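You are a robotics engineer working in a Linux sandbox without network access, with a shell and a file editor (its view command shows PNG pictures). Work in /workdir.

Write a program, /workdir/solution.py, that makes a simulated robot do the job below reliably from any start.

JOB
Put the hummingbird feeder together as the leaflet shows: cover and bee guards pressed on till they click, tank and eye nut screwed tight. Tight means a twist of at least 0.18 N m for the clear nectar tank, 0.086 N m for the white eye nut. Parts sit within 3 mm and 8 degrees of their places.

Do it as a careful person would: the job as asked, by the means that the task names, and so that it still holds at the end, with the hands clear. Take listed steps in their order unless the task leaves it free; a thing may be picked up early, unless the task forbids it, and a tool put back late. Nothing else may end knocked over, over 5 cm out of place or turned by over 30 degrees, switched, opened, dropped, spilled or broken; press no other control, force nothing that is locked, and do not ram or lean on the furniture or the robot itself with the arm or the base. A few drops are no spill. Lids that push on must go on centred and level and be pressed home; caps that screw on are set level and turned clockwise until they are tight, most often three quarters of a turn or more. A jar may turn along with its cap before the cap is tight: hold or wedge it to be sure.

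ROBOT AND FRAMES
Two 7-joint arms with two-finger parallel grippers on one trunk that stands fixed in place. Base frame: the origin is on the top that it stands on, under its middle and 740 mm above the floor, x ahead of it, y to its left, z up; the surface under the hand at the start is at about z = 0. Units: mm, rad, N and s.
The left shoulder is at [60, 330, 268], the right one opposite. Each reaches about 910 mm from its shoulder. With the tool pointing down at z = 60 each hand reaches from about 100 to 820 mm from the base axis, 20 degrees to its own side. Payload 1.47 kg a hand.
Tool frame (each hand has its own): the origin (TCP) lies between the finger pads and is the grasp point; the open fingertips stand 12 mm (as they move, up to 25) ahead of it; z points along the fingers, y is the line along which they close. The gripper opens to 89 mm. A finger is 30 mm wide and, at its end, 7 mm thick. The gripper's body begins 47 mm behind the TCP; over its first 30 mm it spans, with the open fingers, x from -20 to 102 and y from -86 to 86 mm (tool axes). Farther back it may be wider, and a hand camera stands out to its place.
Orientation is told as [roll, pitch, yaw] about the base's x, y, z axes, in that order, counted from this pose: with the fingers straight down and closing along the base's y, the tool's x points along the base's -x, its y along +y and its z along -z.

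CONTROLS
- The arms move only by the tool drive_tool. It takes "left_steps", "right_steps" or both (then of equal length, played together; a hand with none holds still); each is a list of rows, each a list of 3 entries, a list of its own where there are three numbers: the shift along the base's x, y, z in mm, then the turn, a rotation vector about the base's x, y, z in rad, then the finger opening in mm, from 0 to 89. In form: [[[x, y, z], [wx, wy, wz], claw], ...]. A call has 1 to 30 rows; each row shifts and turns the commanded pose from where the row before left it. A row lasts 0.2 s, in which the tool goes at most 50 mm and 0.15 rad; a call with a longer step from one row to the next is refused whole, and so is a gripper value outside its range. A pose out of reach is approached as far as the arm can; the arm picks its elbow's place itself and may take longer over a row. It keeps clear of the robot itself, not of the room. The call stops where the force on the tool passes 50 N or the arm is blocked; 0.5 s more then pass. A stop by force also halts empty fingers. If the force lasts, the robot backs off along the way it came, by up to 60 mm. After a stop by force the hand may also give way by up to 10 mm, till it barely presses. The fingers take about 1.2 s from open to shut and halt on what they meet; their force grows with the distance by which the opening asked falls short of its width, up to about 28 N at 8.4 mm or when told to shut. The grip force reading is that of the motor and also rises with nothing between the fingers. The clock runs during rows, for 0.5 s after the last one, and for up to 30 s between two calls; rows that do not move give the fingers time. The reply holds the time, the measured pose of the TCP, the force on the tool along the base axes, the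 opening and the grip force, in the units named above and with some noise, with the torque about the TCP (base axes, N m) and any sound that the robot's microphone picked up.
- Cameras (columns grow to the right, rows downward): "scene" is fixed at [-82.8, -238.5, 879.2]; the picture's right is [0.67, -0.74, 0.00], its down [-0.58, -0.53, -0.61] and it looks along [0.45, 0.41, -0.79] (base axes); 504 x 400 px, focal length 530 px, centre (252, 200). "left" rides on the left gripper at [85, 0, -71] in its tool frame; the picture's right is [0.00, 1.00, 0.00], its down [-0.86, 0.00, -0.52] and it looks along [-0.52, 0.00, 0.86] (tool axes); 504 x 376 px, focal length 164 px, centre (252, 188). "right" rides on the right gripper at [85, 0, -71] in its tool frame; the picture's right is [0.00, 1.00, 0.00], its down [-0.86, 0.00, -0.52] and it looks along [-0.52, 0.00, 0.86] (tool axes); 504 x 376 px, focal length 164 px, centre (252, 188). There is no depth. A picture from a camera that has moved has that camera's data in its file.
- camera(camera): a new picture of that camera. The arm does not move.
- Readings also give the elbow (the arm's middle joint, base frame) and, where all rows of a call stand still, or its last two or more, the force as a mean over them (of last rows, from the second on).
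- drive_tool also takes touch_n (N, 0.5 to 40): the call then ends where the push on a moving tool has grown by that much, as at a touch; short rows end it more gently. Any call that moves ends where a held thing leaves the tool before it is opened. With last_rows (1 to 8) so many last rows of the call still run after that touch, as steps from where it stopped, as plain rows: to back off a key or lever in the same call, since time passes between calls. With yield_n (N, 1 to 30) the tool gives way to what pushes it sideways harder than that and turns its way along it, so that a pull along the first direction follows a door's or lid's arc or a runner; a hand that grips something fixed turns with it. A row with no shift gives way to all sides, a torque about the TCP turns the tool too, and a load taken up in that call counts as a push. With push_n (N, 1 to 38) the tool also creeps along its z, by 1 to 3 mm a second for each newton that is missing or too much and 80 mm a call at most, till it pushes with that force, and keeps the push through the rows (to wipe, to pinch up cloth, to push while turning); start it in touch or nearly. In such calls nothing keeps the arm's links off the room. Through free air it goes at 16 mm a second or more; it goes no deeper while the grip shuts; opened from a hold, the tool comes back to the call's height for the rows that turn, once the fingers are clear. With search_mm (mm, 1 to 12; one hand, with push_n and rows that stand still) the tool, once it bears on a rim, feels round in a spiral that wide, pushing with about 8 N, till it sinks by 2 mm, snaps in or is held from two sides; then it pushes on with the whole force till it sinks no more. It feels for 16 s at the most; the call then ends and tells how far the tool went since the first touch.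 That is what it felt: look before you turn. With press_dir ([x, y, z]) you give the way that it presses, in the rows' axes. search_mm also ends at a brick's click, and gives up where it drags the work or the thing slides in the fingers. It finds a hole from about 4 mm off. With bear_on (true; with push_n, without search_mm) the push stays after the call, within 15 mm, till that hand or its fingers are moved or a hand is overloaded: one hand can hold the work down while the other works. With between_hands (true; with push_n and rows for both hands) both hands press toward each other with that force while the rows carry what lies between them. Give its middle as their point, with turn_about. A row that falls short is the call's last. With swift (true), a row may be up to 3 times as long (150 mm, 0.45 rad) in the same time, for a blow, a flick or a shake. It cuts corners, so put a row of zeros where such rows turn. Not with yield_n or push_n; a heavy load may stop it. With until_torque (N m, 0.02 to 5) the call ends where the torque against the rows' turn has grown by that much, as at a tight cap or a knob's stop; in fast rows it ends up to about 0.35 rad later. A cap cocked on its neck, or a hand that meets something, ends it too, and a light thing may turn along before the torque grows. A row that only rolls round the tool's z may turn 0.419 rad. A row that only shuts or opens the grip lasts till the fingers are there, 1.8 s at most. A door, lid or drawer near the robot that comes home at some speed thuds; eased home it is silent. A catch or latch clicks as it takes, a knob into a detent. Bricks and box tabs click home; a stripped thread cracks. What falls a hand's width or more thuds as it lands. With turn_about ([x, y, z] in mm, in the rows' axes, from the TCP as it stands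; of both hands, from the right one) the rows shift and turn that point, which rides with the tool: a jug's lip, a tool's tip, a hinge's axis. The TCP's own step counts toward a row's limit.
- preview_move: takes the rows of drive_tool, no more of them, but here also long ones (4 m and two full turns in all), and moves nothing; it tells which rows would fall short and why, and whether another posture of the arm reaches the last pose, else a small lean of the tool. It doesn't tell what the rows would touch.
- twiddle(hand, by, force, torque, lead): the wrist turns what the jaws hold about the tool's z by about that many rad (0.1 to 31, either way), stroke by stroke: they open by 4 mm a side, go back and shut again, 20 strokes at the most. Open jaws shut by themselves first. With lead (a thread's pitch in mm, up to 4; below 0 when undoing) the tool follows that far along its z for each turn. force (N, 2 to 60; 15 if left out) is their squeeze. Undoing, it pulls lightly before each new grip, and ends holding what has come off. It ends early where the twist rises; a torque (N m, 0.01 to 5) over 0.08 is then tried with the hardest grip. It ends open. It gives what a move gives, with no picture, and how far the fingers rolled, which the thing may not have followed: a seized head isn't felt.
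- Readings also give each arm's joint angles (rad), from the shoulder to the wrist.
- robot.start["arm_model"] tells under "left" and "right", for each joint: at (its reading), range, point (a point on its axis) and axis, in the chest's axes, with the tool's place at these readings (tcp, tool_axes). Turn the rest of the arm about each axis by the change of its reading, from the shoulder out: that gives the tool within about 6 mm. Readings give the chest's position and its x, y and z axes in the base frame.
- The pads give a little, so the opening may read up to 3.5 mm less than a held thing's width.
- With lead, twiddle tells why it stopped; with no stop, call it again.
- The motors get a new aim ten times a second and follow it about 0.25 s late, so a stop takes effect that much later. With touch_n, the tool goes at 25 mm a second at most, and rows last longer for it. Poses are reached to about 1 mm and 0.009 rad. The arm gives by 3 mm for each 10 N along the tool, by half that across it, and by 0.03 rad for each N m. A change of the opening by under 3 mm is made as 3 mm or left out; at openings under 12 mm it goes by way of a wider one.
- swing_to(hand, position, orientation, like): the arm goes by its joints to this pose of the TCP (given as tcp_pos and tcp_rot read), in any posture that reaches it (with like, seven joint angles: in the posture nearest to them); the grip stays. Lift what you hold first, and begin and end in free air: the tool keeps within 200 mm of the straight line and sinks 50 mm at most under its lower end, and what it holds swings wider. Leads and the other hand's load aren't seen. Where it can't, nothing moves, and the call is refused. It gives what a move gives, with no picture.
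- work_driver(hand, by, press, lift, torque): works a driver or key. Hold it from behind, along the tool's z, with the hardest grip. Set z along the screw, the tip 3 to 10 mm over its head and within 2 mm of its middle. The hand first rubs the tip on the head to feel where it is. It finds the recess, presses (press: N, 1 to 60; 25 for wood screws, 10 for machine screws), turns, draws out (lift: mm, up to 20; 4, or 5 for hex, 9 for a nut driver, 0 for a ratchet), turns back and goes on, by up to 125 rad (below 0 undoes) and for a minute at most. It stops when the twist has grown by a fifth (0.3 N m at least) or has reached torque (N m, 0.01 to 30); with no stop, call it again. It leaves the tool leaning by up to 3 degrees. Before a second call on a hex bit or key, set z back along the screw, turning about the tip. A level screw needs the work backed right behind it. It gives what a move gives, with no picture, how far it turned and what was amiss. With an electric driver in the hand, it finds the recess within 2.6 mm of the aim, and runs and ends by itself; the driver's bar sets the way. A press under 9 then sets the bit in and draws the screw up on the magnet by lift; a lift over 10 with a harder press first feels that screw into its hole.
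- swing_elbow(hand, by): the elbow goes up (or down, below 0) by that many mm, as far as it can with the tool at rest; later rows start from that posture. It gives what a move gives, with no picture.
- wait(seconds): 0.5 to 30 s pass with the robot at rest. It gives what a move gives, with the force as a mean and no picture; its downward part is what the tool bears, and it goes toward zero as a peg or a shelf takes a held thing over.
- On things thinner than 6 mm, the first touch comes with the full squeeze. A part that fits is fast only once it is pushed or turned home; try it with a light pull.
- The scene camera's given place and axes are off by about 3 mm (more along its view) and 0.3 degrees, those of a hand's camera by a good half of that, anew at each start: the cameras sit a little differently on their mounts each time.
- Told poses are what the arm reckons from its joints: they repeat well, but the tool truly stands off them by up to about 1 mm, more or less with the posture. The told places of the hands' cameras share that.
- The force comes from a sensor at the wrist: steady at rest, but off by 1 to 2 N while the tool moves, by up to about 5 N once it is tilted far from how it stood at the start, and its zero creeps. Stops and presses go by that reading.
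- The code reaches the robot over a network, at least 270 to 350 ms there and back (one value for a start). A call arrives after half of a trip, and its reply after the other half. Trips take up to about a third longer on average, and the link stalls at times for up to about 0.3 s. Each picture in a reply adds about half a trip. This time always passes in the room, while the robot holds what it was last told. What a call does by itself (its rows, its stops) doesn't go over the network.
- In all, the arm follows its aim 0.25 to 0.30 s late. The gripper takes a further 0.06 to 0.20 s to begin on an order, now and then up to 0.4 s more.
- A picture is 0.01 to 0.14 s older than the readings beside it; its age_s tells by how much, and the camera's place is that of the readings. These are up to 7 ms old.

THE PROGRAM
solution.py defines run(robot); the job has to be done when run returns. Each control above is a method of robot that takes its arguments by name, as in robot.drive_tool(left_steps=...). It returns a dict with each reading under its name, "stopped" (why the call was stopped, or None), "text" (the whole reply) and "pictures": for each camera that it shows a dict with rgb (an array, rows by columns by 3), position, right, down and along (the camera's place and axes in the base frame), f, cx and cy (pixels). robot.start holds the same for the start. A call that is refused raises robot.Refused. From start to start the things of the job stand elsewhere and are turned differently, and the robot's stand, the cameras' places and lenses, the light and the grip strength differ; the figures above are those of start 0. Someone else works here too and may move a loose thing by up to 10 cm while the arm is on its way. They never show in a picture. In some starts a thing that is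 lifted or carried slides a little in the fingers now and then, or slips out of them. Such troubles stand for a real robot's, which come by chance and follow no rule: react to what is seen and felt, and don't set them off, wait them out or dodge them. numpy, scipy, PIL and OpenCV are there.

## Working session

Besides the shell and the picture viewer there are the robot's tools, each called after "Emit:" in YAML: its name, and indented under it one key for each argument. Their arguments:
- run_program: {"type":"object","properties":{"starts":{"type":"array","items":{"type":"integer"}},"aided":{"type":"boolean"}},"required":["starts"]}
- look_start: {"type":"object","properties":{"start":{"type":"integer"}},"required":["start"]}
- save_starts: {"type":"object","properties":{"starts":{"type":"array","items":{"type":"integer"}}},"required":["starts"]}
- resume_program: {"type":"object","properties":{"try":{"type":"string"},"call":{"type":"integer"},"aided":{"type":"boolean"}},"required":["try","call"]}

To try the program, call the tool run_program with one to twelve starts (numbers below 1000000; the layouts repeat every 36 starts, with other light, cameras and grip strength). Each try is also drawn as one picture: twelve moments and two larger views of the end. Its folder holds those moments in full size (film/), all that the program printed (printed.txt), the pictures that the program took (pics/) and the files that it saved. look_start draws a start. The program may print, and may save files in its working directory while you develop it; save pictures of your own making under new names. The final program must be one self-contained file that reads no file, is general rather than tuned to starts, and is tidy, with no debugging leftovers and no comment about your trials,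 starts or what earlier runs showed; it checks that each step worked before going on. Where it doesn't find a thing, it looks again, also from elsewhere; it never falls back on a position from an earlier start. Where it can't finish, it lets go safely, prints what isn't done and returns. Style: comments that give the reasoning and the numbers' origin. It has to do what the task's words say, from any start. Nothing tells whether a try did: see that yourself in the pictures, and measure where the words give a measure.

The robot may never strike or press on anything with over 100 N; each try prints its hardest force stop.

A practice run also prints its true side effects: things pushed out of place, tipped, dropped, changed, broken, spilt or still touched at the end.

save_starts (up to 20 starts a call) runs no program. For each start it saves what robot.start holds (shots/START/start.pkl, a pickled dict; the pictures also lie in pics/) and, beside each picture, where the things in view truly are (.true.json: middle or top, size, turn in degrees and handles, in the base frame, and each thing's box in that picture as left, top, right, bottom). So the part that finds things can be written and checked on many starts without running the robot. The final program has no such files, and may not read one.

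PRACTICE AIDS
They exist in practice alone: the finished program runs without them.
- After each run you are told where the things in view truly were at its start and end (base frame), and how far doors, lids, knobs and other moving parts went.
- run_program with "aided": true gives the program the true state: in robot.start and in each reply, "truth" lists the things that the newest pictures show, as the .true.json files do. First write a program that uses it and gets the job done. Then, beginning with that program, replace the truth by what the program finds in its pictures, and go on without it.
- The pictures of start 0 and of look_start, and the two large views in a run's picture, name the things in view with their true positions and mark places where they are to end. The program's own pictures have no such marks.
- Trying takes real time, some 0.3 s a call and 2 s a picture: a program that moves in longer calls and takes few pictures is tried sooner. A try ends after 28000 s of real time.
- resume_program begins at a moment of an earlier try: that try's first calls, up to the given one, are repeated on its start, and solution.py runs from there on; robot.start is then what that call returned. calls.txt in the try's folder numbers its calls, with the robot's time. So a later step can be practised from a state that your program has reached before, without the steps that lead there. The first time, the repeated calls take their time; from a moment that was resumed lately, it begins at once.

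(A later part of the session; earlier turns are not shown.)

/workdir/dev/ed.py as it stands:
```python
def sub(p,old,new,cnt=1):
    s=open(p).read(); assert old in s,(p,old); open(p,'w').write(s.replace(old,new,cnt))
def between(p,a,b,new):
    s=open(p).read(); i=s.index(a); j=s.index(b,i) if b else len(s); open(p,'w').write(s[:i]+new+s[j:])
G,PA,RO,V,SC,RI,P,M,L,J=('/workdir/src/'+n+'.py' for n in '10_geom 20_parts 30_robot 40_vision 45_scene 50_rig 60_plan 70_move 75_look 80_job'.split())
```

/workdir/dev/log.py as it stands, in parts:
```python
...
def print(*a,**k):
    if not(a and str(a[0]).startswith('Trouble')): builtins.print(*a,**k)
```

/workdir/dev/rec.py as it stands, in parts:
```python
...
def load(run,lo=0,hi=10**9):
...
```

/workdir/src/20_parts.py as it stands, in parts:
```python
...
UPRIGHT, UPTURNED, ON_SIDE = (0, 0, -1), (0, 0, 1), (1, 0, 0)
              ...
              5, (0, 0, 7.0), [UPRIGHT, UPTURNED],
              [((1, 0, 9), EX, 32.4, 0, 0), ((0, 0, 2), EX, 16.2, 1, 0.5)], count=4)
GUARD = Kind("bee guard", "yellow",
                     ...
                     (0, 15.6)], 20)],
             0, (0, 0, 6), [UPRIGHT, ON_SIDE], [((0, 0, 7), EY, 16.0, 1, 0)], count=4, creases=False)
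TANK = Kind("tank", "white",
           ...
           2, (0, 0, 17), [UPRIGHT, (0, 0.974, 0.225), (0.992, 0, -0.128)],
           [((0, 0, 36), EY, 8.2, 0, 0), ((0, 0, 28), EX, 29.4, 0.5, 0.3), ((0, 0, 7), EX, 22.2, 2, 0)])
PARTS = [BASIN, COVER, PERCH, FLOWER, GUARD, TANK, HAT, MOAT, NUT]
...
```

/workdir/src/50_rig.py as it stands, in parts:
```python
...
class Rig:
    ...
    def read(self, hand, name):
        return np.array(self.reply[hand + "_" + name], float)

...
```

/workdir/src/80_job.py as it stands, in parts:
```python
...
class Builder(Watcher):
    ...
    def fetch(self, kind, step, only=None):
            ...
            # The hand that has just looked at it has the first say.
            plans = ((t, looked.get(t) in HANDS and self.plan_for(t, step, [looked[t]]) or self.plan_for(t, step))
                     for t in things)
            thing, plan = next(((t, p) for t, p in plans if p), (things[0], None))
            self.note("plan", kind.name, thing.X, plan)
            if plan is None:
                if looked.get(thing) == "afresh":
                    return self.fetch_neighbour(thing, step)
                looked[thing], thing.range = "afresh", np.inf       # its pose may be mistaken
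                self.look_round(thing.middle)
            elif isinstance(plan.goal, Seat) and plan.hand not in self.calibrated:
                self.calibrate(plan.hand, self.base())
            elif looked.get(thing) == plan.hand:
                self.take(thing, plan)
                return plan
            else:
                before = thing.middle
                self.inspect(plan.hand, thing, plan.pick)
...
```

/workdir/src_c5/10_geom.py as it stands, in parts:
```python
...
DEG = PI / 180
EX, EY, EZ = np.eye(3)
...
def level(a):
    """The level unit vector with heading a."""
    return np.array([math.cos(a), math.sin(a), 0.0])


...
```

```bash
cd /workdir; cat dev/foot.py; cat dev/r1.py; cat dev/log.py
```

```text
exec(open('/workdir/dev/rec.py').read())
START=pickle.load(open('/workdir/shots/12/start.pkl','rb')); A={h:Arm(START,h) for h in HANDS}
for k in [globals()[n] for n in sys.argv[1:]]:
  for r in (88,94,100,108,118,130):
    line=[]
    for az in (-70,-20,30,80):
        for yaw in ((0,.3) if k.fold!=1 else (0,1.6,3.1,4.7)) if k.fold else (0,):
            d=k.lies[int(k in(NUT,TANK))]; X=k.lying(d,yaw*(1+4*(k is NUT))+az*DEG,A['right'].shoulder+r*level(az*DEG))
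            if np.linalg.norm(apply(X,k.cloud)[:,:2]-A['right'].shoulder[:2],axis=1).min()<70: line.append('  .  '); continue
            h='right'; o=A['left']; room=Room(A[h],np.r_[MAST,o.balls(o.posture(o.pose_at(1,400,350)))],[],None); t=time.time()
            p=Planner(room,h,k).plan(X,[Spot(k,d,np.array([400,-400,0.]))])
            line.append(f'{p.cost:.1f}/{lean_of(p.pick)/DEG:.0f}' if p else f'--{time.time()-t:.0f}s')
    print(k.name,r,' '.join(line),flush=True)
def run(robot):
    if RESUME:
        import types
        start=pickle.load(open(RESUME.rsplit('/',1)[0]+'/record.pkl','rb'))
        robot.start.update({k:v for k,v in start.items() if k not in robot.start})
    b=Builder(robot)
    try:
        if RESUME: load_state(b,RESUME); b.tries-=1
        else: b.prepare()
        b.build()
        note(b,'END',b.next_step() and b.next_step().kind.name,b.doubts); print('END',b.next_step() and b.next_step().kind.name,b.doubts)
    except Exception: traceback.print_exc(file=LOG); LOG.flush(); print(traceback.format_exc()[-600:])


import time, pickle, traceback
np.set_printoptions(precision=2,suppress=True,linewidth=170)
def swivel(arm,q):
    e,w=(T[:3,3] for T in arm.frames(q)[3:5]); d=unit(w-arm.shoulder); up=unit(EZ-d*d[2]); v=e-arm.shoulder; v=v-d*(v@d)
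    return math.atan2(v@np.cross(d,up),v@up)
LOG=open('log.txt','w'); NOTES=open('notes.txt','w'); NC=[0]; T0=time.time(); REC=open('record.pkl','wb')
def pack(r):
    r=dict(r); r['pictures']={k:dict(v,rgb=cv2.imencode('.png',np.asarray(v['rgb']))[1]) for k,v in (r.get('pictures') or {}).items()}; return r
_call=Rig.call
def call(self,control,**k):
    t=time.time()
    if NC[0]==0: pickle.dump(pack(self.robot.start),REC)
    try: raw=getattr(self.robot,control)(**k)
    except self.robot.Refused as e:
        NC[0]+=1; pickle.dump((control,str(e)),REC); print(NC[0],control,'REFUSED',e,file=LOG); raise
    pickle.dump((control,pack(raw)),REC); REC.flush()
    class Once:
        def __getattr__(s,n): return lambda **k: raw
    robot,self.robot=self.robot,Once()
    try: r=_call(self,control,**k)
    finally: self.robot=robot
    NC[0]+=1
    hs=[h for h in HANDS if h+'_steps' in k or k.get('hand')==h or k.get('camera')==h] or [h for h in HANDS if self.asked[h]<89][:1]
    for h in hs:
        extra=[l.replace('the force on the tool changed by as much as was asked','touch').split('; the commanded')[0][:200] for l in r['text'].split('\n') if not any(w in l for w in('tcp_','contact_force','ft_torque','opening:','finger_force','joint angles','_elbow','chest','clock','mean force','joints allow'))]
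        opts={a:b for a,b in k.items() if not a.endswith('_steps') and a not in('hand','camera','press_dir')}
        if control in('camera','preview_move'): print(NC[0],control[:3],h[0],[e for e in extra if e not in('taken','every row is in reach')] or '',file=LOG)
        else: print(NC[0],control[:3],h[0],len(k.get(h+'_steps',[])),opts or '','p',r[h+'_tcp_pos'],'r',np.array(r[h+'_tcp_rot']),'F',r[h+'_contact_force'],'Tz',r[h+'_ft_torque'][2],'op',r[h+'_opening'],'sw',round(swivel(self.arms[h],r[h+'_joint angles'])/DEG),'q7',r[h+'_joint angles'][6],extra or '',file=LOG)
    LOG.flush(); return r
Rig.call=call
def show(X): return f"{X[:3,3].round(1)} yaw {heading(X[:3,0])/DEG:.1f} tilt {angle_between(X[:3,2],EZ)/DEG:.1f}"
def fmt(w):
    if isinstance(w,np.ndarray) and w.shape==(4,4): return show(w)
    if isinstance(w,Plan): return f"{w.hand} {type(w.goal).__name__} cost {w.cost:.2f} w {w.width} lean {lean_of(w.pick)/DEG:.0f}>{lean_of(w.rest@w.G)/DEG:.0f} to {w.rest[:3,3].round()}"
    if isinstance(w,(float,np.floating)): return f"{w:.2f}"
    return str(w)
def note(self,*words):
    for f in (NOTES,LOG): print(f'#{NC[0]} {time.time()-T0:.0f}s',*map(fmt,words),file=f); f.flush()
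Watcher.note=note
def spy(cls,name,after):
    f=getattr(cls,name)
    def g(self,*a,**k):
        r=f(self,*a,**k); after(self,r,*a); return r
    setattr(cls,name,g)
spy(Watcher,'survey',lambda s,r,*a:note(s,'survey',[k.name for k in s.scene.missing()],' '.join(f"{t.kind.name.split()[-1][:3]}{t.kind.lie_of(t.X)[0]}:{t.rating:.2f}" for t in s.scene.things if t.kind is not BOWL)))
spy(Watcher,'inspect',lambda s,r,h,t,*a:note(s,'inspect',t.kind.name,t in s.scene.things,t.X,getattr(t,'marks',''),len(s.scene.things)))
_T=Trouble.__init__
def _ti(self,*a): _T(self,*a); note(None,'TROUBLE',*a)
Trouble.__init__=_ti

PICS=[]
spy(Rig,'picture',lambda s,r,*a:(PICS.append(r),setattr(r,'call',NC[0]),len(PICS)>24 and PICS.pop(0)))
class Pk(pickle.Pickler):
    def persistent_id(s,o): return o.name if isinstance(o,Kind) else None
class Up(pickle.Unpickler):
    def persistent_load(s,n): return next(k for k in KINDS+[BOWL] if k.name==n)
def save_state(b):
    def T(t): return None if t is None else dict(t.__dict__)
    d={k:v for k,v in b.__dict__.items() if k not in('rig','scene','feeder','load')}
    Pk(open(f'state_{NC[0]}.pkl','wb')).dump((d,{k:(v.__dict__ if k=='table' else v) for k,v in b.scene.__dict__.items() if k not in('things','log')},[T(t) for t in b.scene.things],
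        None if b.feeder is None else b.scene.things.index(b.feeder),b.rig.mounts,b.rig.asked,b.rig.reply|{'pictures':{}}))
def load_state(b,path):
    d,sc,things,fi,mounts,asked,reply=Up(open(path,'rb')).load()
    b.__dict__.update(d); b.scene.__dict__.update(sc); b.scene.things=[]; b.scene.table=Table(**sc['table'])
    for t in things: x=Thing(t['kind'],t['X']); x.__dict__.update(t); b.scene.things.append(x)
    b.feeder=None if fi is None else b.scene.things[fi]; b.rig.mounts,b.rig.asked=mounts,asked; b.rig.reply.update(reply)
_adv=Builder.advance
def adv(self,step):
    try: save_state(self)
    except Exception: traceback.print_exc(file=LOG)
    note(self,'=====',step.kind.name,'try',self.tries); return _adv(self,step)
Builder.advance=adv
import builtins
def print(*a,**k):
    if not(a and str(a[0]).startswith('Trouble')): builtins.print(*a,**k)
```

```bash
cd /workdir; cat src/45_scene.py; cat dev/sim.py
```

```text
# ======================================================================================
# What lies where
# ======================================================================================

ON_TABLE = (5, 5, 1.0, 0.01, 0.01, 0.3)     # how far a lying thing may be off its guessed pose
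ANY_WAY = (5, 5, 5, 0.3, 0.3, 0.3)          # the same for one that is propped up on another
BELIEVED, CLEAR = 0.3, 0.5                  # ratings: it is there; its pose is beyond doubt
CLOSE = 280.0                               # a camera this near tells how a small part lies
TABLE_MIDDLE = np.array([350.0, 0, 0])      # of what the two arms reach
PROBES = np.array([(1, 0, 0), (-1, 0, 0), (0, 1, 0), (0, -1, 0), (0, 0, 0.5)])
ALL_WAYS = [unit(d) for d in itertools.product((-1, 0, 1), repeat=3) if any(d)]


class Chart:
    """A square of the table seen from above; each place is taken mostly from the nearest picture."""

    def __init__(self, pictures, leaflet, centre, half, cell, z=10.0):
        self.pictures, self.cell = pictures, cell
        ticks = np.arange(-half, half, cell)
        x, y = np.meshgrid(centre[0] + ticks, centre[1] + ticks)
        self.places = np.stack([x, y, np.full(x.shape, z)], -1)
        self.pixels = [p.project(self.places).astype(np.float32) for p in pictures]
        self.weights = [sample(p.open_view(leaflet), uv)
                        * (500 / np.linalg.norm(self.places - p.eye, axis=-1)) ** 4
                        for p, uv in zip(pictures, self.pixels)]

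    def of(self, image):
        """The chart of image(picture). Where no picture is within about a metre it fades to 0."""
        return (sum(sample(image(p), uv) * w for p, uv, w in zip(self.pictures, self.pixels, self.weights))
                / np.maximum(sum(self.weights), 0.1))

    def patches(self, mask):
        """The connected patches of a mask, each as the places that it covers."""
        count, labels = cv2.connectedComponents(mask.astype(np.uint8))
        places, labels = self.places[labels > 0], labels[labels > 0]
        return [places[labels == k] for k in range(1, count)]


class Scene:
    """The things on the table, kept up to date from the pictures."""

    def __init__(self):
        self.things, self.leaflet = [], None
        self.log = []
        self.table = None
        self.hints = []             # (colour, place) of patches that no thing accounts for

    def loose(self, kind):
        return [t for t in self.things if t.kind is kind and t.seat is None]

    def missing(self):
        have = [t.kind for t in self.things]
        have += [BASIN, COVER] * have.count(BOWL)
        return [kind for kind in KINDS if have.count(kind) < kind.count]

    def chart_table(self, pictures):
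        """The leaflet stands square on the table. From the place before it, the table goes on in
        each direction till there is a row with hardly any grey in it."""
        X = pose(TABLE_MIDDLE) if self.leaflet is None else self.leaflet @ pose((-250, 0, 0))
        for _ in range(2):      # the second time the pictures know which grey is the table's
            chart = Chart(pictures, self.leaflet, X[:3, 3], 1200, 10.0)
            grey = chart.of(lambda p: p.share("table")) > 0.6
            xy = apply(inv(X), chart.places)[..., :2]
            low, high = np.full(2, -250.0), np.full(2, 250.0)
            for k in (1, 0):
                band = (xy[..., 1 - k] > low[1 - k]) & (xy[..., 1 - k] < high[1 - k])
                rows = np.round(xy[..., k][band] / 12).astype(int) + 150
                bare = np.nonzero(np.bincount(rows, grey[band], 301) <= 0.15 * np.bincount(rows, None, 301))[0]
                low[k], high[k] = 12 * (bare[bare < 150].max() - 149), 12 * (bare[bare >= 150].min() - 151)
            self.table = Table(X, low, high)
            for picture in pictures:
                picture.table = self.table
                picture.cache = {key: image for key, image in picture.cache.items() if key[0] == "open"}

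    def on_table(self, place, margin):
        """Whether a place is that far from the table's edge and from the leaflet."""
        if self.table.inside(place) < margin:
            return False
        if self.leaflet is not None:
            x, y, _ = apply(inv(self.leaflet), place)
            if x > 15 - margin and abs(y) < 205 + margin:
                return False
        return True

    def views(self, points, pictures, others):
        """The nearest pictures in which most of the points are in plain sight."""
        out, middle = [], points.mean(0)
        for picture in sorted(pictures, key=lambda p: norm(p.eye - middle)):
            if len(out) == 3 or (len(out) == 2 and norm(picture.eye - middle) > 1.5 * norm(out[0].eye - middle)):
                break
            seen = sample(picture.open_view(self.leaflet), picture.project(points)[None])[0] > 0.5
            for t in others:
                if (t.middle[2] > middle[2] + 15
                        and segment_distances(picture.eye, middle, t.middle[None])[0] < t.kind.radius):
                    seen &= picture.depth(t.kind.mesh, t.X, points - picture.eye) > 0.9
            if seen.mean() > 0.5:
                out.append(picture)
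        return out

    def masks(self, kind, near, pictures, others):
        """Each picture with the pixels that show neither the robot nor another known thing."""
        out = []
        for picture in pictures:
            mask = picture.open_view(self.leaflet)
            for t in others:
                if norm(t.middle - near) < t.kind.radius + kind.radius + 60:
                    shown = 1 if t.kind.colour == kind.colour else picture.share(t.kind.colour)
                    mask = mask * (1 - picture.silhouette([t], 0) * shown)
            out.append((picture, mask))
        return out

    def rate(self, kind, X, pictures, others, spread=ON_TABLE):
        """Fits a pose and rates it, 0 to 1, by its overlap with its colour and the edges found."""
        X, found = fit(kind, X, pictures, spread, (3, 2, 1.5), others=others)
        thing = Thing(kind, X)
        masks = self.masks(kind, thing.middle, pictures, others)
        overlap = match(kind, [X], thing.middle, 0, masks)[0][0]
        thing.rating = found * overlap
        thing.range = min(norm(p.eye - thing.middle) for p in pictures)
        low = apply(X, kind.hull)[:, 2].min()
        if abs(low) < 4:        # heights are seen less exactly than that; it lies on the table
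            thing.X = shifted(X, -low * EZ)
        thing.marks = (round(overlap, 2), round(found, 2), len(pictures))
        return thing

    def best_of(self, kind, guesses, near, reach, pictures, others, spread=ON_TABLE):
        """Fits the best matching guess for each way of lying, and the next best others that
        differ from those; gives their ratings."""
        ranked = match(kind, guesses, near, reach, self.masks(kind, near, pictures, others))
        good = [X for score, X in ranked if score >= max(0.25, 0.8 * ranked[0][0])]
        tried = list({kind.lie_of(X)[0]: X for X in good[::-1]}.values())
        for X in good:
            if len(tried) < 4 and all(kind.turn_between(X, Y) > 0.4 for Y in tried):
                tried.append(X)
        return [self.rate(kind, X, pictures, others, spread) for X in tried]

    def identify(self, kind, near, reach, pictures, others):
        """The thing of that kind that explains the pictures best within reach of a point."""
        guesses = guesses_for(kind, near)
        near = apply(guesses[-1], kind.middle)
        views = self.views(near + 0.5 * kind.radius * PROBES, pictures, others)
        if not views:
            return None
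        found = self.best_of(kind, guesses, near, reach, views, others)
        if (kind.radius < 35 and len(views) > 1 and norm(views[0].eye - near) < CLOSE
                and all(t.rating < CLEAR for t in found)):
            found += self.propped_up(kind, near, reach, views, others)
        # From afar, where they can't be told apart, the usual way of lying is the likelier.
        return max(found, key=lambda t: t.rating + 0.1 * (t.range > CLOSE and kind.lie_of(t.X)[0] == 0),
                   default=None)

    def standing_tank(self, near, pictures):
        """A standing tank is so tall that its patch on the chart lies far from its foot, which is
        where charts at several heights agree. It stands on the table or 5 mm higher, in the block."""
        charts = [Chart(pictures, self.leaflet, near, 200, 4.0, z) for z in (40, 75, 110)]
        white = np.min([chart.of(lambda p: p.share("white")) for chart in charts], 0)
        x, y, _ = charts[0].places.reshape(-1, 3)[cv2.blur(white, (9, 9)).argmax()]
        X = pose((x, y, 3))
        near = apply(X, TANK.middle)
        views = self.views(near + 0.5 * TANK.radius * PROBES, pictures, self.things)
        return self.best_of(TANK, [X], near, 20, views, self.things, (5, 5, 3, 0.02, 0.02, 0.01)) if views else []

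    def stand_tank(self):
        """Its foot is hard to see, so the height of a standing tank is taken from what it is on."""
        for tank in self.loose(TANK):
            if tank.X[2, 2] > 0.99 and tank.X[2, 3] < 10:
                held = any(norm((t.middle - tank.middle)[:2]) < 20 for t in self.loose(BLOCK))
                tank.X = shifted(tank.X, (5 * held - tank.X[2, 3]) * EZ)

    def propped_up(self, kind, near, reach, views, others):
        """Tries all ways of lying, at the height where the views' patches of colour coincide."""
        best, masks = (0.0, near), self.masks(kind, near, views, others)
        images = [p.share(kind.colour) * mask for p, mask in masks]
        for z in np.arange(6, 60, 3.0):
            chart = Chart(views, self.leaflet, near, kind.radius + 15, 1.5, z)
            both = np.min([sample(image, uv) for image, uv in zip(images, chart.pixels)], 0)
            if both.sum() > best[0]:
                best = (both.sum(), np.tensordot(both, chart.places, 2) / both.sum())
        if best[0] < 20:
            return []
        guesses = [shifted(X, best[1] - apply(X, kind.middle))
                   for X in guesses_for(kind, near, kind.lies + ALL_WAYS)]
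        found = self.best_of(kind, guesses, best[1], min(reach, 10), views, others, ANY_WAY)
        for thing in found:
            thing.rating -= 0.05        # more freedom fits a little better in any case
        return found

    def confirm(self, thing, pictures, anew=False):
        """Measures a known thing again if the pictures are good enough; forgets it if it is gone."""
        kind, others = thing.kind, [t for t in self.things if t is not thing]
        views = self.views(thing.middle + 0.5 * kind.radius * PROBES, pictures, others)
        if not views:
            return
        distance = norm(views[0].eye - thing.middle)
        masks = self.masks(kind, thing.middle, views, others)
        if not anew and (len(views) < 2 or distance > 0.8 * thing.range):
            if distance > 450 or match(kind, [thing.X], thing.middle, 3, masks)[0][0] > 0.25:
                return
        lying = kind.lie_of(thing.X)[1] < 0.1
        found = [self.rate(kind, thing.X, views, others, ON_TABLE if lying else ANY_WAY)]
        if thing.range > CLOSE or found[0].rating < max(CLEAR, 0.85 * thing.rating):
            found.append(self.identify(kind, thing.middle, 10, views, others))
        best = max((t for t in found if t is not None), key=lambda t: t.rating)
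        if best.rating < BELIEVED:
            self.things.remove(thing)
        else:
            thing.X, thing.rating, thing.range = best.X, best.rating, best.range
            thing.marks = best.marks

    def seeds(self, colour, chart):
        """(Middle, radius) of the patches of a colour that no known thing accounts for."""
        known = [t for t in self.things if t.kind.colour == colour or "wood" == colour
                 or (t.kind.colour, colour) == ("wood", "white")]
        mask = chart.of(lambda p: p.share(colour) * (1 - p.silhouette(known, 2))) > 0.35
        mask = cv2.morphologyEx(mask.astype(np.uint8), cv2.MORPH_CLOSE, np.ones((3, 3), np.uint8))
        least = 0.3 * min(kind.radius for kind in KINDS if kind.colour == colour)
        seeds = [(patch.mean(0), chart.cell * math.sqrt(len(patch) / PI)) for patch in chart.patches(mask)]
        return [(near, size) for near, size in seeds if least < size < 130 and self.on_table(near, 12)]

    def search(self, colour, chart):
        """Adds the things that the patches of one colour show; gives how many."""
        found, before = [], len(self.things)
        for near, size in self.seeds(colour, chart):
            self.hints.append((colour, near))
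            found += [self.identify(kind, near, 6 + size, chart.pictures, self.things) for kind in KINDS
                      if kind.colour == colour and 0.2 * kind.radius < size < 2 * kind.radius + 3]
            if colour in ("white", "wood") and size > 12 and TANK in self.missing():
                found += self.standing_tank(near, chart.pictures)
        # Parts in the feeder are no loose ones, even where it has turned unseen.
        seated = [t for t in self.things if t.seat is not None]
        found = [t for t in found if t is not None and sum(s.kind is t.kind for s in seated) < t.kind.count
                 and all(norm((s.middle - t.middle)[:2]) > 15 for s in seated if s.kind is t.kind)]
        self.log += found

        def belief(thing):      # one too many of a kind needs better proof
            return thing.rating - 0.2 * (thing.kind not in self.missing())

        while found and belief(max(found, key=belief)) > BELIEVED:
            best = max(found, key=belief)
            self.things.append(best)
            found = [t for t in found if norm((t.middle - best.middle)[:2])
                     > 0.5 * (t.kind.radius + best.kind.radius)]
        return len(self.things) - before

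    def update(self, pictures, centre, half, target=None):
        """Checks the loose things round a place against the pictures and looks for new ones."""
        for thing in sorted(self.things, key=lambda t: t is not target):
            if (thing.seat is None and thing.kind is not BOWL
                    and norm((thing.middle - centre)[:2]) < half + thing.kind.radius):
                self.confirm(thing, pictures, thing is target)
        chart = Chart(pictures, self.leaflet, centre, half, 1.5 if half < 300 else 3.0)
        for _ in range(3):      # things that touch make one patch and come to light in turn
            self.hints = []
            if not sum([self.search(c, chart) for c in ("wood", "red", "white", "green", "yellow")]):
                break
        self.stand_tank()
# kinematic dry run with perfect sight: python3 dev/sim.py LAYOUT [seed] ; env DIST=n moves n things, DROP=p
import os,sys,pickle,glob,json,types,time
os.environ['OMP_NUM_THREADS']=os.environ['OPENBLAS_NUM_THREADS']='1'
N=int(sys.argv[1]); SEED=int(sys.argv[2]) if len(sys.argv)>2 else 0
D=f'/tmp/sim/{N}_{SEED}'; os.makedirs(D,exist_ok=True); os.chdir(D)
for f in sorted(glob.glob('/workdir/src/*.py'))+['/workdir/dev/log.py']: exec(compile(open(f).read(),f,'exec'))
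cv2.setNumThreads(1); rng=np.random.default_rng(SEED*100+N)
START=pickle.load(open(f'/workdir/shots/{N}/start.pkl','rb'))
pack=lambda r:None
ARMS={h:Arm(START,h) for h in HANDS}
lp=f'/workdir/v/leaflet{N}.pkl'
if not os.path.exists(lp):
    w=Watcher(types.SimpleNamespace(start=START)); w.find_leaflet(); pickle.dump(w.scene.leaflet,open(lp,'wb'))
LEAF=pickle.load(open(lp,'rb'))
TRUE=[]; seen={}
for f in glob.glob(f'/workdir/shots/{N}/pics/*.true.json'):
    for t in json.load(open(f))['things']: seen[t['name'],tuple(t['centre'])]=t
for t in seen.values():
    k=next(k for k in KINDS if k.name.split()[-1]==t['name'].split()[-1])
    lie=0 if t['tilt']<30 else {TANK:1,NUT:1}.get(k,2 if k is PERCH else 1)
    TRUE.append(Thing(k,k.lying(k.lies[lie],t['yaw']*DEG,t['centre'])))
pts=np.array([apply(inv(LEAF),t.middle) for t in TRUE]); YL,YH=pts[:,1].min()-120,pts[:,1].max()+120
m=(YL+YH)/2; YL,YH=min(YL,m-700),max(YH,m+700)
OUT=apply(LEAF,[(-635,YL,0),(215,YL,0),(215,YH,0),(-635,YH,0)])
BODY=np.concatenate([MAST[:3]]+[placed(pose(a.shoulder*(1,1,0)),LINKS[0]) for a in ARMS.values()])
def room_for(k,X,but=None,gap=8):
    c=apply(X,k.cloud); l=apply(inv(LEAF),c)
    if l[:,0].max()>-25 and (np.abs(l[:,1]).min()<230 or l[:,0].max()>150) or l[:,0].min()<-600 or l[:,1].min()<YL+40 or l[:,1].max()>YH-40: return False
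    if ball_gaps(BODY,np.c_[c,0*c[:,0]]).min()<14: return False
    if min(norm((c.mean(0)-a.shoulder)[:2]) for a in ARMS.values())>780: return False
    return all(box_distances(t.kind.box,apply(inv(t.X),c)).min()>gap for t in TRUE if t is not but and norm(t.middle-c.mean(0))<t.kind.radius+k.radius+gap)
for k in (BAR,TANK,BLOCK,COVER,HAT,MOAT,NUT,GUARD,FLOWER,PERCH):
    while sum(t.kind is k for t in TRUE)<k.count:
        X=k.lying(k.lies[int(k in(TANK,NUT))],rng.uniform(-PI,PI),apply(LEAF,(rng.uniform(-560,-40),rng.uniform(YL+100,YH-100),0)))
        if room_for(k,X) and X[0,3]>40: TRUE.append(Thing(k,X))
EV=[]
def event(*w): EV.append(' '.join(map(fmt,w))); note(None,'EVENT',*w)
class Sim:
    class Refused(Exception): pass
    def __init__(s):
        s.start=START; s.q={h:np.array(START[h+'_joint angles']) for h in HANDS}; s.T={h:ARMS[h].frames(s.q[h])[-1] for h in HANDS}
        s.op={h:89. for h in HANDS}; s.held=None; s.quiet=False; s.dist=0
    def reply(s,text='',stopped=None):
        r=dict(stopped=stopped,text=text,pictures={})
        for h in HANDS: r.update({h+'_tcp_pos':s.T[h][:3,3].round(1).tolist(),h+'_tcp_rot':Rotation.from_matrix(s.T[h][:3,:3]@DOWN).as_euler('xyz').round(4).tolist(),h+'_joint angles':s.q[h].round(3).tolist(),h+'_opening':s.op[h],h+'_contact_force':[0,0,0],h+'_ft_torque':[0,0,0]})
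        return r
    def solve(s,h,T,q0):
        a=ARMS[h]; q=q0.copy(); free=np.ones(7)
        for it in range(25):
            F=a.frames(q); e=np.r_[T[:3,3]-F[5][:3,3],300*rotvec(T[:3,:3]@F[5][:3,:3].T)]
            if norm(e)<.3: break
            ax=np.array([EZ,F[1][:3,1],F[2][:3,2],F[3][:3,1],F[3][:3,2],F[4][:3,1],F[4][:3,2]])*a.signs[:,None]
            at=np.array([F[1][:3,3]]*3+[F[3][:3,3]]+[F[4][:3,3]]*2+[F[5][:3,3]])
            Jm=np.c_[np.cross(ax,F[5][:3,3]-at),300*ax].T*free*(1,1,.6,1,.6,1,1.5)
            q=q+np.clip(Jm.T@np.linalg.solve(Jm@Jm.T+30*np.eye(6),e)*(1,1,.6,1,.6,1,1.5),-.3,.3)
            c=np.clip(q,a.limits[:,0],a.limits[:,1]); free[c!=q]=0; q=c
        if norm(e)>2: return None,'joint'
        b=a.balls(q); fx=np.r_[MAST,ARMS[other(h)].balls(s.q[other(h)])]; g=min(ball_gaps(b,b)[CAN_MEET].min(),ball_gaps(b[(LINK_OF>=2)&(LINK_OF<6)],fx).min())
        bd=np.r_[fx,b[LINK_OF<=2]]; bd=bd[(bd[:,2]>100)|(bd[:,0]<20)]; fb=finger_boxes(s.op[h])
        g=min(g,(box_distances(fb,apply(inv(T),bd[:,:3]))-bd[:,3]).min()-8)
        for a2 in ARMS.values():
            if norm((T[:3,3]-a2.shoulder)[:2])<200 and box_distances(fb,apply(inv(T),FOOT.cloud+a2.shoulder*(1,1,0))).min()<0: return None,'foot'
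        if g<7*math.sin(T[:3,3].sum()/40+5*T[0,0]+SEED): return None,'self'
        return q,''
    def walk(s,h,rows,real):
        T,q=s.T[h],s.q[h]
        for n,(d,w,op) in enumerate(rows):
            if real and (norm(d)>50 or norm(w)>(.419 if abs(unit(w)@T[:3,2])>.99 else .15)): event('LONG ROW',norm(d),norm(w))
            m=max(1,math.ceil(max(norm(d)/(16 if real else 30),norm(w)/.14)))
            for _ in range(m*(norm(d)+norm(w)>0)):
                U=pose(T[:3,3]+np.array(d)/m,rot(np.array(w)/m)@T[:3,:3]); q2,why=s.solve(h,U,q)
                if q2 is None: return f'would fall short row {n+1} {why}'
                T,q=U,q2
                if real: s.T[h],s.q[h]=T,q; s.carry(h); s.hits(h)
            if real: s.grip(h,op)
        return 'every row is in reach'
    def carry(s,h):
        if s.held and s.held[0]==h: s.held[1].X=s.T[h]@s.held[2]
    def hits(s,h):
        if s.quiet or (SEATING[0] and TARGET[0] and TARGET[0].kind is TANK and norm(s.T[h][:2,3]-TARGET[0].X[:2,3])<10): return
        t=s.held[1] if s.held and s.held[0]==h else None
        r=Room(ARMS[h],MAST,[u for u in TRUE if u is not t],None); g=r.gap(s.T[h],hand_boxes(s.op[h]))
        r2=Room(ARMS[h],MAST,[],LEAF); g2=r2.gap(s.T[h],hand_boxes(s.op[h]))+10
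        if min(g,g2,lowest(s.T[h],hand_boxes(s.op[h])))<-.5 and not(EV and EV[-1].startswith(f'HIT {NC[0]+1} ')): event('HIT',NC[0]+1,h,g,g2)
    def grip(s,h,op):
        if s.held and s.held[0]==h:
            if op>s.op[h]+2: s.release(); s.op[h]=op
        elif op==0 and s.op[h]>0:
            s.op[h]=0.
            for t in TRUE:
                c=apply(inv(s.T[h])@t.X,t.kind.cloud); c=c[(abs(c[:,0])<15.5)&(abs(c[:,1])<45)&(c[:,2]<tip_z(WIDTH[0]))&(c[:,2]>-25)]
                if len(c) and t is TARGET[0]: s.op[h]=WIDTH[0]-1; s.held=(h,t,inv(s.T[h])@t.X)
        else: s.op[h]=op
    def release(s,fall=False):
        t=s.held[1]; s.held=None
        if fall or not SEATING[0]:
            k=t.kind; d=k.settle(-t.X[2,:3]); R=rot(align(t.X[:3,:3]@d,-EZ))@t.X[:3,:3]; m=t.middle
            for n in range(200):
                p=m+(rng.normal(size=3)*(15+n) if fall else 0); X=pose(np.r_[p[:2]-(R@k.middle)[:2],(k.hull@d).max()],R)
                if fall and k.radius<35: X=k.lying(k.lies[rng.integers(len(k.lies))],rng.uniform(0,7),p)
                if not fall or room_for(k,X,t,1): break
            t.X=X
    def drive_tool(s,left_steps=None,right_steps=None,**o):
        h='left' if left_steps else 'right'; rows=left_steps or right_steps; assert len(rows)<=30
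        txt=s.walk(h,rows,True)
        if 'short' in txt: event('SHORT',NC[0]+1,txt)
        if s.held and len(rows)>8 and not s.quiet and rng.random()<float(os.environ.get('DROP',0)) and s.held[1].kind.radius<35: event('drop',s.held[1].kind.name); s.release(True); s.op[h]=0.
        return s.reply()
    def preview_move(s,left_steps=None,right_steps=None):
        rows=left_steps or right_steps
        if len(rows)>30 or sum(norm(r[0]) for r in rows)>4000 or sum(norm(r[1]) for r in rows)>4*PI: event('PREVIEW REFUSED'); raise s.Refused('long')
        return dict(stopped=None,pictures={},text=s.walk('left' if left_steps else 'right',rows,False))
    def swing_elbow(s,hand,by):
        q=ARMS[hand].posture(s.T[hand])
        if q is not None and abs(q[4]-s.q[hand][4])<1.7: s.q[hand]=q
        return s.reply()
    def swing_to(s,hand,position,orientation,like): event('swing',NC[0]); s.q[hand]=np.array(like); s.T[hand]=pose(position,Rotation.from_euler('xyz',orientation).as_matrix()@DOWN); return s.reply()
    def wait(s,seconds): return s.reply()
    def camera(s,camera):
        if camera=='scene': return dict(stopped=None,text='taken',pictures=START['pictures'])
        T=s.T[camera]; R=T[:3,:3]
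        return dict(stopped=None,text='taken',pictures={camera:dict(rgb=np.zeros((376,504,3),np.uint8),f=164,cx=252,cy=188,position=apply(T,CAMERA),right=R@(0,1,0),down=R@(-.856,0,-.517),along=R@(-.517,0,.856))})
S=Sim(); WIDTH=[0]; TARGET=[None]; SEATING=[False]
def twin(t): return min((u for u in TRUE if u.kind is t.kind or (t.kind is BOWL and u.kind is COVER)),key=lambda u:norm(u.middle-t.middle))
def update(self,pictures,centre,half,target=None):
    def visible(t): return norm((t.middle-centre)[:2])<half+t.kind.radius and self.views(t.middle+.5*t.kind.radius*PROBES,pictures,[u for u in self.things if norm(u.middle-t.middle)>1])
    for t in list(self.things):
        if t.seat is None and t.kind is not BOWL and (v:=visible(t)):
            u=twin(t)
            if norm(u.middle-t.middle)>15 or (S.held and u is S.held[1]): self.things.remove(t)
            else: t.X,t.range=u.X.copy(),min(t.range,norm(v[0].eye-t.middle))
    for u in TRUE:
        if u.seat is None and not(S.held and u is S.held[1]) and not any(t.kind is u.kind and norm(t.middle-u.middle)<15 for t in self.things) and (v:=visible(u)):
            t=Thing(u.kind,u.X.copy()); t.rating,t.range=.9,norm(v[0].eye-u.middle); self.things.append(t)
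Scene.update=update
Scene.chart_table=lambda self,p:setattr(self,'table',Table(LEAF,np.array([-635,YL]),np.array([215,YH])))
Watcher.find_leaflet=lambda self:setattr(self.scene,'leaflet',LEAF)
Watcher.follow_load=lambda self,p:None
Watcher.measure_feeder=lambda self,p:True
fit=lambda kind,X,*a,**k:(X,1.0)
match=lambda kind,g,*a:[(1.0,g[0])]
Scene.masks=lambda *a:[]
save_state=lambda b:None
_take=Builder.take
def take(self,thing,plan):
    TARGET[0]=u=twin(thing); WIDTH[0]=plan.width; SEATING[0]=False
    if S.dist<int(os.environ.get('DIST',0)) and rng.random()<.2:
        for _ in range(50):
            X=turned(shifted(u.X,level(rng.uniform(0,7))*rng.uniform(60,100)),EZ*rng.normal(),u.middle)
            X=shifted(turned(u.X,EZ*rng.normal(),u.middle),level(rng.uniform(0,7))*rng.uniform(60,100))
            if room_for(u.kind,X,u): u.X=X; S.dist+=1; event('moved',u.kind.name,u.middle.round()); TARGET[0]=None; break
    return _take(self,thing,plan)
Builder.take=take
def lower(self,T,below,force): self.rig.drive(self.load.hand,[T]); return True
Builder.lower=lower
_slide=Builder.slide_in
def slide(self,step,T):
    SEATING[0]=True; r=_slide(self,step,T); TARGET[0].seat=1
    if step.kind is COVER: next(t for t in TRUE if t.kind is BASIN).seat=1
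    return r
Builder.slide_in=slide
Builder.clicked=lambda self:True; Builder.caught=lambda self:True
_tw=[0]
def twist(self,hand): _tw[0]+=1; return 0. if _tw[0]%7 else .5
Rig.twist=twist
b=Builder(S); t0=time.time()
try:
    b.prepare()
    if not os.environ.get('NB'): b.build()
except Exception: traceback.print_exc()
T_=[l.split('TROUBLE')[1].strip() for l in open('notes.txt') if 'TROUBLE' in l]
print(N,SEED,'DONE' if not b.next_step() else 'FAILED '+b.next_step().kind.name,f'{NC[0]} calls {time.time()-t0:.0f}s aside',len(b.aside),'|',EV[:8],T_[:8])
if os.environ.get('X'): exec(os.environ['X'])
```

```bash
cd /workdir; python3 - <<'E'
import json,glob,numpy as np
for s in range(36):
    things={}
    for f in glob.glob(f'shots/{s}/**/*.true.json',recursive=True):
        d=json.load(open(f))
        for t in (d if isinstance(d,list) else d.get('things',d)):
            things[t['name']]=t
    out=[]
    for n,t in things.items():
        p=t.get('middle') or t.get('top')
        if p is None: continue
        r=min(np.hypot(p[0]-60,p[1]-330),np.hypot(p[0]-60,p[1]+330))
        if r<150: out.append(f"{n}:{r:.0f}")
    print(s,len(things),out)
E
```

```text
0 7 []
1 7 []
2 7 []
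3 8 []
4 7 []
5 7 []
6 7 []
7 7 []
8 7 []
9 8 []
10 7 []
11 7 []
12 7 []
13 7 []
14 7 []
15 7 []
16 7 []
17 7 []
18 7 []
19 8 []
20 7 []
21 8 []
22 9 []
23 8 []
24 7 []
25 7 []
26 7 []
27 8 []
28 7 []
29 7 []
30 7 []
31 7 []
32 7 []
33 7 []
34 8 []
35 8 []
```

```bash
cd /workdir; python3 - <<'E'
import json,glob,numpy as np
for s in range(36):
    things={}
    for f in glob.glob(f'shots/{s}/pics/*.true.json'):
        for t in json.load(open(f))['things']: things[t['name'],tuple(t['centre'])]=t
    out=[]
    for n,t in things.items():
        p=t['centre']
        r=min(np.hypot(p[0]-60,p[1]-330),np.hypot(p[0]-60,p[1]+330))
        if r<150: out.append(f"{n[0]}:{r:.0f}@{np.round(p[:2])}")
    print(s,len(things),out)
E
grep -n "fall short\|would" runs/032_start12/log.txt | head -40; cat runs/032_start12/printed.txt | head -80
```

```text
0 16 []
1 16 ['yellow bee guard:137@[ 105. -201.]']
2 16 []
3 16 ['green ant moat:119@[170. 284.]']
4 16 ['green perch:134@[ 69. 196.]']
5 16 ['green ant moat:143@[166. 426.]']
6 16 ['white feeder flower:99@[ 137. -392.]']
7 16 ['yellow bee guard:111@[ 156. -274.]']
8 16 []
9 16 []
10 16 []
11 16 ['white feeder flower:107@[ 167. -328.]']
12 16 ['yellow bee guard:100@[ 157. -307.]', 'yellow bee guard:94@[ 101. -415.]']
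13 16 []
14 16 []
15 16 ['green ant moat:107@[135. 406.]']
16 16 ['white feeder flower:146@[ 172. -236.]']
17 16 ['yellow bee guard:102@[ 149. -379.]']
18 16 []
19 16 ['white feeder flower:149@[  93. -185.]']
20 16 []
21 16 ['white feeder flower:131@[ 191. -339.]']
22 16 ['white feeder flower:117@[ 136. -241.]']
23 16 ['green perch:139@[ 197. -306.]']
24 16 []
25 16 ['white feeder flower:121@[ 181. -340.]', 'yellow bee guard:134@[ 116. -208.]']
26 16 ['green perch:124@[ 179. -365.]', 'yellow bee guard:139@[ 190. -280.]']
27 16 []
28 16 []
29 16 ['yellow bee guard:126@[ 137. -230.]']
30 16 []
31 16 []
32 16 []
33 16 ['green ant moat:141@[172. 245.]']
34 16 ['yellow bee guard:136@[ 163. -241.]']
35 16 ['white feeder flower:135@[ 156. -235.]']
28 14 24 0 8:90 15:92 20:93 24:95 28:98 35:101 45:104 60:107 90:107 130:96
28 14 40 0 8:79 15:87 20:92 24:95 28:98 35:104 45:110 60:110 90:110 130:99
28 14 55 0 8:70 15:84 20:90 24:96 28:102 35:112 45:112 60:112 90:112 130:101
28 14 10 0 8:127?3he other arm 15:127?3he other arm 20:127?3he other arm 24:127?3he other arm 28:127?3he other arm 35:124?3he other arm 45:121?3he other arm 60:115?3he other arm 90:107?3he other arm 130:113?3he other arm
60 14 40 0 8:79 15:87 20:92 24:95 28:98 35:104 45:110 60:110 90:110 130:99
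2 14 40 0 8:79 15:87 20:92 24:95 28:98 35:104 45:110 60:110 90:110 130:99
28 50 40 0 8:74 15:84 20:87 24:90 28:95 35:99 45:107 60:107 90:107 130:98?3he other arm
28 14 40 90 8:107 15:107 20:109 24:112 28:115 35:117 45:117 60:117 90:117 130:104
28 -15 40 0 8:95?1is stretched 15:96?1is stretched 20:97?1is stretched 24:97?1is stretched 28:98?1is stretched 35:99?1is stretched 45:102?1is stretched 60:106?1is stretched 90:116?1is stretched 130:132?1is stretchedgrep: runs/032_start12/log.txt: No such file or directory
```

```bash
cd /workdir; ls -t dev | head -8; tail -40 solution.py; ls runs/032_start12; grep -n "fall short" runs/031_start12/log.txt | head -12 | cut -c1-330
```

```text
foot.py
sim.py
nutfit.py
x_foot.py
log.py
rec.py
all.sh
self4.py
            rig.drive(load.hand, [shifted(at, -at[2, 3] * EZ)], mm=5, touch_n=3)
            self.let_go()
        for hand in HANDS:
            try:
                self.step_aside(hand)
            except Trouble as trouble:
                print(f"Trouble: {trouble}.")

    def next_step(self):
        return next((step for step in STEPS if self.free_seats(step)), None)

    def prepare(self):
        self.find_leaflet()
        self.get_ready()
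        self.survey()

    def build(self):
        while self.next_step() and self.tries < 10 and self.bumps < 3:
            self.tries += 1
            try:
                self.recover()
                self.advance(self.next_step())
            except Trouble as trouble:
                print(f"Trouble: {trouble}.")
        self.finish()
def run(robot):
    import pickle
    st=pickle.load(open('/workdir/shots/12/start.pkl','rb')); robot.start.update({k:v for k,v in st.items() if k not in robot.start})
    rig=Rig(robot); h='left'; foot=np.array([60,-330,0.]); out=[]
    for op,az,lean,roll in [(28,14,24,0),(28,14,40,0),(28,14,55,0),(28,14,10,0),(60,14,40,0),(2,14,40,0),(28,50,40,0),(28,14,40,90),(28,-15,40,0)]:
        rig.asked[h]=op; line=[]
        for z in (8,15,20,24,28,35,45,60,90,130):
            u=level(az*DEG); R=rot(np.cross(EZ,u)*lean*DEG)@down(az*DEG+PI+roll*DEG)
            A=pose(foot+190*u+z*EZ,R); B=pose(foot+40*u+z*EZ,R)
            t=robot.preview_move(left_steps=rig.rows(h,[shifted(A,60*EZ),A,B],np.inf,np.inf))['text']
            m=re.search(r'row (\d): (.*?); short by ([\d.]+)',t)
            line.append(f"{z}:{40+float(m[3]):.0f}{'' if m[1]=='3' and 'body' in m[2] else '?'+m[1]+m[2][-12:]}" if m else f'{z}:ok')
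            out.append((op,az,lean,roll,z,t))
        print(op,az,lean,roll,' '.join(line))
    pickle.dump(out,open('foot.pkl','wb'))
calls.txt
film
film.png
foot.pkl
printed.txt
solution.py
476:386 pre r ["right hand would fall short: row 2 (row 2: the arm would meet the robot's body; short by 21.0 mm and 0.0 rad; no clear posture reaches the last pose from here)"]
501:406 pre l ["left hand would fall short: row 2 (row 2: the arm would meet the robot's body; short by 18.0 mm and 0.0 rad; no clear posture reaches the last pose from here)"]
516:416 pre l ["left hand would fall short: row 2 (row 2: the arm would meet the robot's body; short by 15.0 mm and 0.0 rad; no clear posture reaches the last pose from here)"]
536:431 pre l ["left hand would fall short: row 2 (row 2: the arm would meet the robot's body; short by 22.0 mm and 0.0 rad; no clear posture reaches the last pose from here; it does with the tool turned by [-0.105, "]
658:532 pre r ["right hand would fall short: row 2 (row 2: the arm would meet the robot's body; short by 19.0 mm and 0.0 rad; no clear posture reaches the last pose from here)"]
684:553 pre l ["left hand would fall short: row 2 (row 2: the arm would meet the robot's body; short by 18.0 mm and 0.0 rad; no clear posture reaches the last pose from here)"]
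729:593 pre r ["right hand would fall short: row 2 (row 2: the arm would meet the robot's body; short by 15.0 mm and 0.0 rad; no clear posture reaches the last pose from here; it does with the tool turned by [-0.122,"]
812:659 pre r ["right hand would fall short: row 2 (row 2: the arm would meet the robot's body; short by 19.0 mm and 0.0 rad; no clear posture reaches the last pose from here)"]
831:673 pre l ["left hand would fall short: row 2 (row 2: the arm would meet the robot's body; short by 18.0 mm and 0.0 rad; no clear posture reaches the last pose from here)"]
853:690 pre l ["left hand would fall short: row 2 (row 2: the arm would meet the robot's body; short by 19.0 mm and 0.0 rad; no clear posture reaches the last pose from here)"]
867:699 pre l ["left hand would fall short: row 2 (row 2: the arm would meet the robot's body; short by 17.0 mm and 0.0 rad; no clear posture reaches the last pose from here)"]
939:762 pre r ["right hand would fall short: row 2 (row 2: the arm would meet the robot's body; short by 14.0 mm and 0.0 rad; no clear posture reaches the last pose from here; it does with the tool turned by [-0.122,"]
```

```bash
cd /workdir; python3 - <<'E'
exec(open('dev/ed.py').read())
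sub(PA,"""              [((1, 0, 9), EX, 32.4, 0, 0), ((0, 0, 2), EX, 16.2, 1, 0.5)], count=4)""",
"""              [((1, 0, 9), EX, 32.4, 0, 0), ((0, 0, 2), EX, 16.2, 1, 0.5),
               ((1, -3, 9), level(18 * DEG), 33.4, 0, 1.5)], count=4)""")
sub(PA,"""             0, (0, 0, 6), [UPRIGHT, ON_SIDE], [((0, 0, 7), EY, 16.0, 1, 0)], count=4, creases=False)""",
"""             0, (0, 0, 6), [UPRIGHT, ON_SIDE], [((0, 0, 7), EY, 16.0, 1, 0), ((0, 0, 10), EY, 16.0, 1, 1.0)],
             count=4, creases=False)""")
sub(PA,"""((0, 0, 7), EX, 22.2, 2, 0)])""","""((0, 0, 7), EX, 22.2, 2, 0),
            ((0, 0, 21.3), EZ, 42.7, 2, 2.0)])""")
E
time python3 dev/foot.py GUARD FLOWER NUT
```

```text
bee guard 88 --1s --1s --1s --1s
bee guard 94 3.9/38 4.0/38 4.0/38 3.9/38
bee guard 100 3.4/30 3.4/30 3.4/30 3.4/30
bee guard 108 3.1/30 3.1/30 3.1/30 3.1/30
bee guard 118 2.9/30 2.9/30 2.9/30 2.9/30
bee guard 130 2.7/30 2.7/30 2.7/30 2.7/30
flower 88 --0s --0s --0s --0s --0s --0s --0s --0s
flower 94 4.5/38 --0s 4.5/38 --0s 4.5/38 --0s 4.5/38 --0s
flower 100 4.4/30 3.0/38 4.4/30 3.0/38 4.4/30 3.0/38 4.4/30 3.0/38
flower 108 2.9/30 2.6/30 2.9/30 2.6/38 2.9/30 2.6/30 2.9/30 2.6/30
flower 118 2.5/30 2.4/30 2.5/30 2.4/30 2.5/30 2.4/30 2.5/30 2.4/30
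flower 130 2.3/30 2.3/30 2.3/30 2.3/30 2.3/30 2.3/30 2.3/30 2.3/30
eye nut 88 --0s   .   --0s   .   --0s   .   --0s   .  
eye nut 94 --0s 2.0/32 --0s 2.0/32 --0s 2.0/32 --0s 2.0/32
eye nut 100 --0s 1.9/32 --0s 1.9/32 --0s 1.9/32 --0s 1.9/32
eye nut 108 --0s 1.8/32 --0s 1.8/32 --0s 1.8/32 --0s 1.8/32
eye nut 118 --0s 1.7/32 --0s 1.7/32 --0s 1.7/32 --0s 1.7/32
eye nut 130 --0s 1.6/32 --0s 1.6/32 --0s 1.6/32 --0s 1.6/32
real	0m23.114s
user	0m23.001s
sys	0m0.068s
```

```bash
cd /workdir; python3 - <<'E'
exec(open('dev/ed.py').read())
sub(PA,"""((0, 0, 7), EX, 22.2, 2, 0),
            ((0, 0, 21.3), EZ, 42.7, 2, 2.0)])""","""((0, 0, 7), EX, 22.2, 2, 0)])""")
sub(J,"""                looked[thing], thing.range = "afresh", np.inf       # its pose may be mistaken
""","""                # Its pose may be mistaken, and the grips that failed may have done so for that.
                looked[thing], thing.range, self.barred = "afresh", np.inf, []
""")
E
cat dev/all.sh; time dev/all.sh 0 6 12 14 17 15 7; cat /tmp/sim/all_0.txt | cut -c1-400
```

```text
#!/bin/sh
# dev/all.sh SEED layouts...   -> /tmp/sim/all_SEED.txt
cd /workdir; s=$1; shift; : > /tmp/sim/all_$s.txt
echo "$@" | tr ' ' '\n' | xargs -P ${PAR:-2} -I{} sh -c "timeout 1500 python3 dev/sim.py {} $s 2>&1 | grep -v ^Trouble | tail -4 | cut -c1-420 >> /tmp/sim/all_$s.txt"
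6 0 DONE 735 calls 55s aside 2 | [] ["the right hand can't get a view", "the right hand can't get a view"]
12 0 DONE 758 calls 86s aside 2 | ['swing 541'] ["the right hand can't get a view", "the right hand can't get a view"]
14 0 DONE 573 calls 41s aside 2 | ['swing 424'] []
17 0 DONE 714 calls 57s aside 2 | [] ["the right hand can't get a view", "the right hand can't get a view"]
15 0 DONE 756 calls 70s aside 2 | ['swing 443'] ["the left hand can't get a view", "the left hand can't get a view", "the left hand can't get a view"]
7 0 DONE 647 calls 58s aside 2 | ['swing 584', 'SHORT 605 would fall short row 3 joint', 'swing 605'] []
real	3m23.226s
user	6m8.275s
sys	0m1.722s
```

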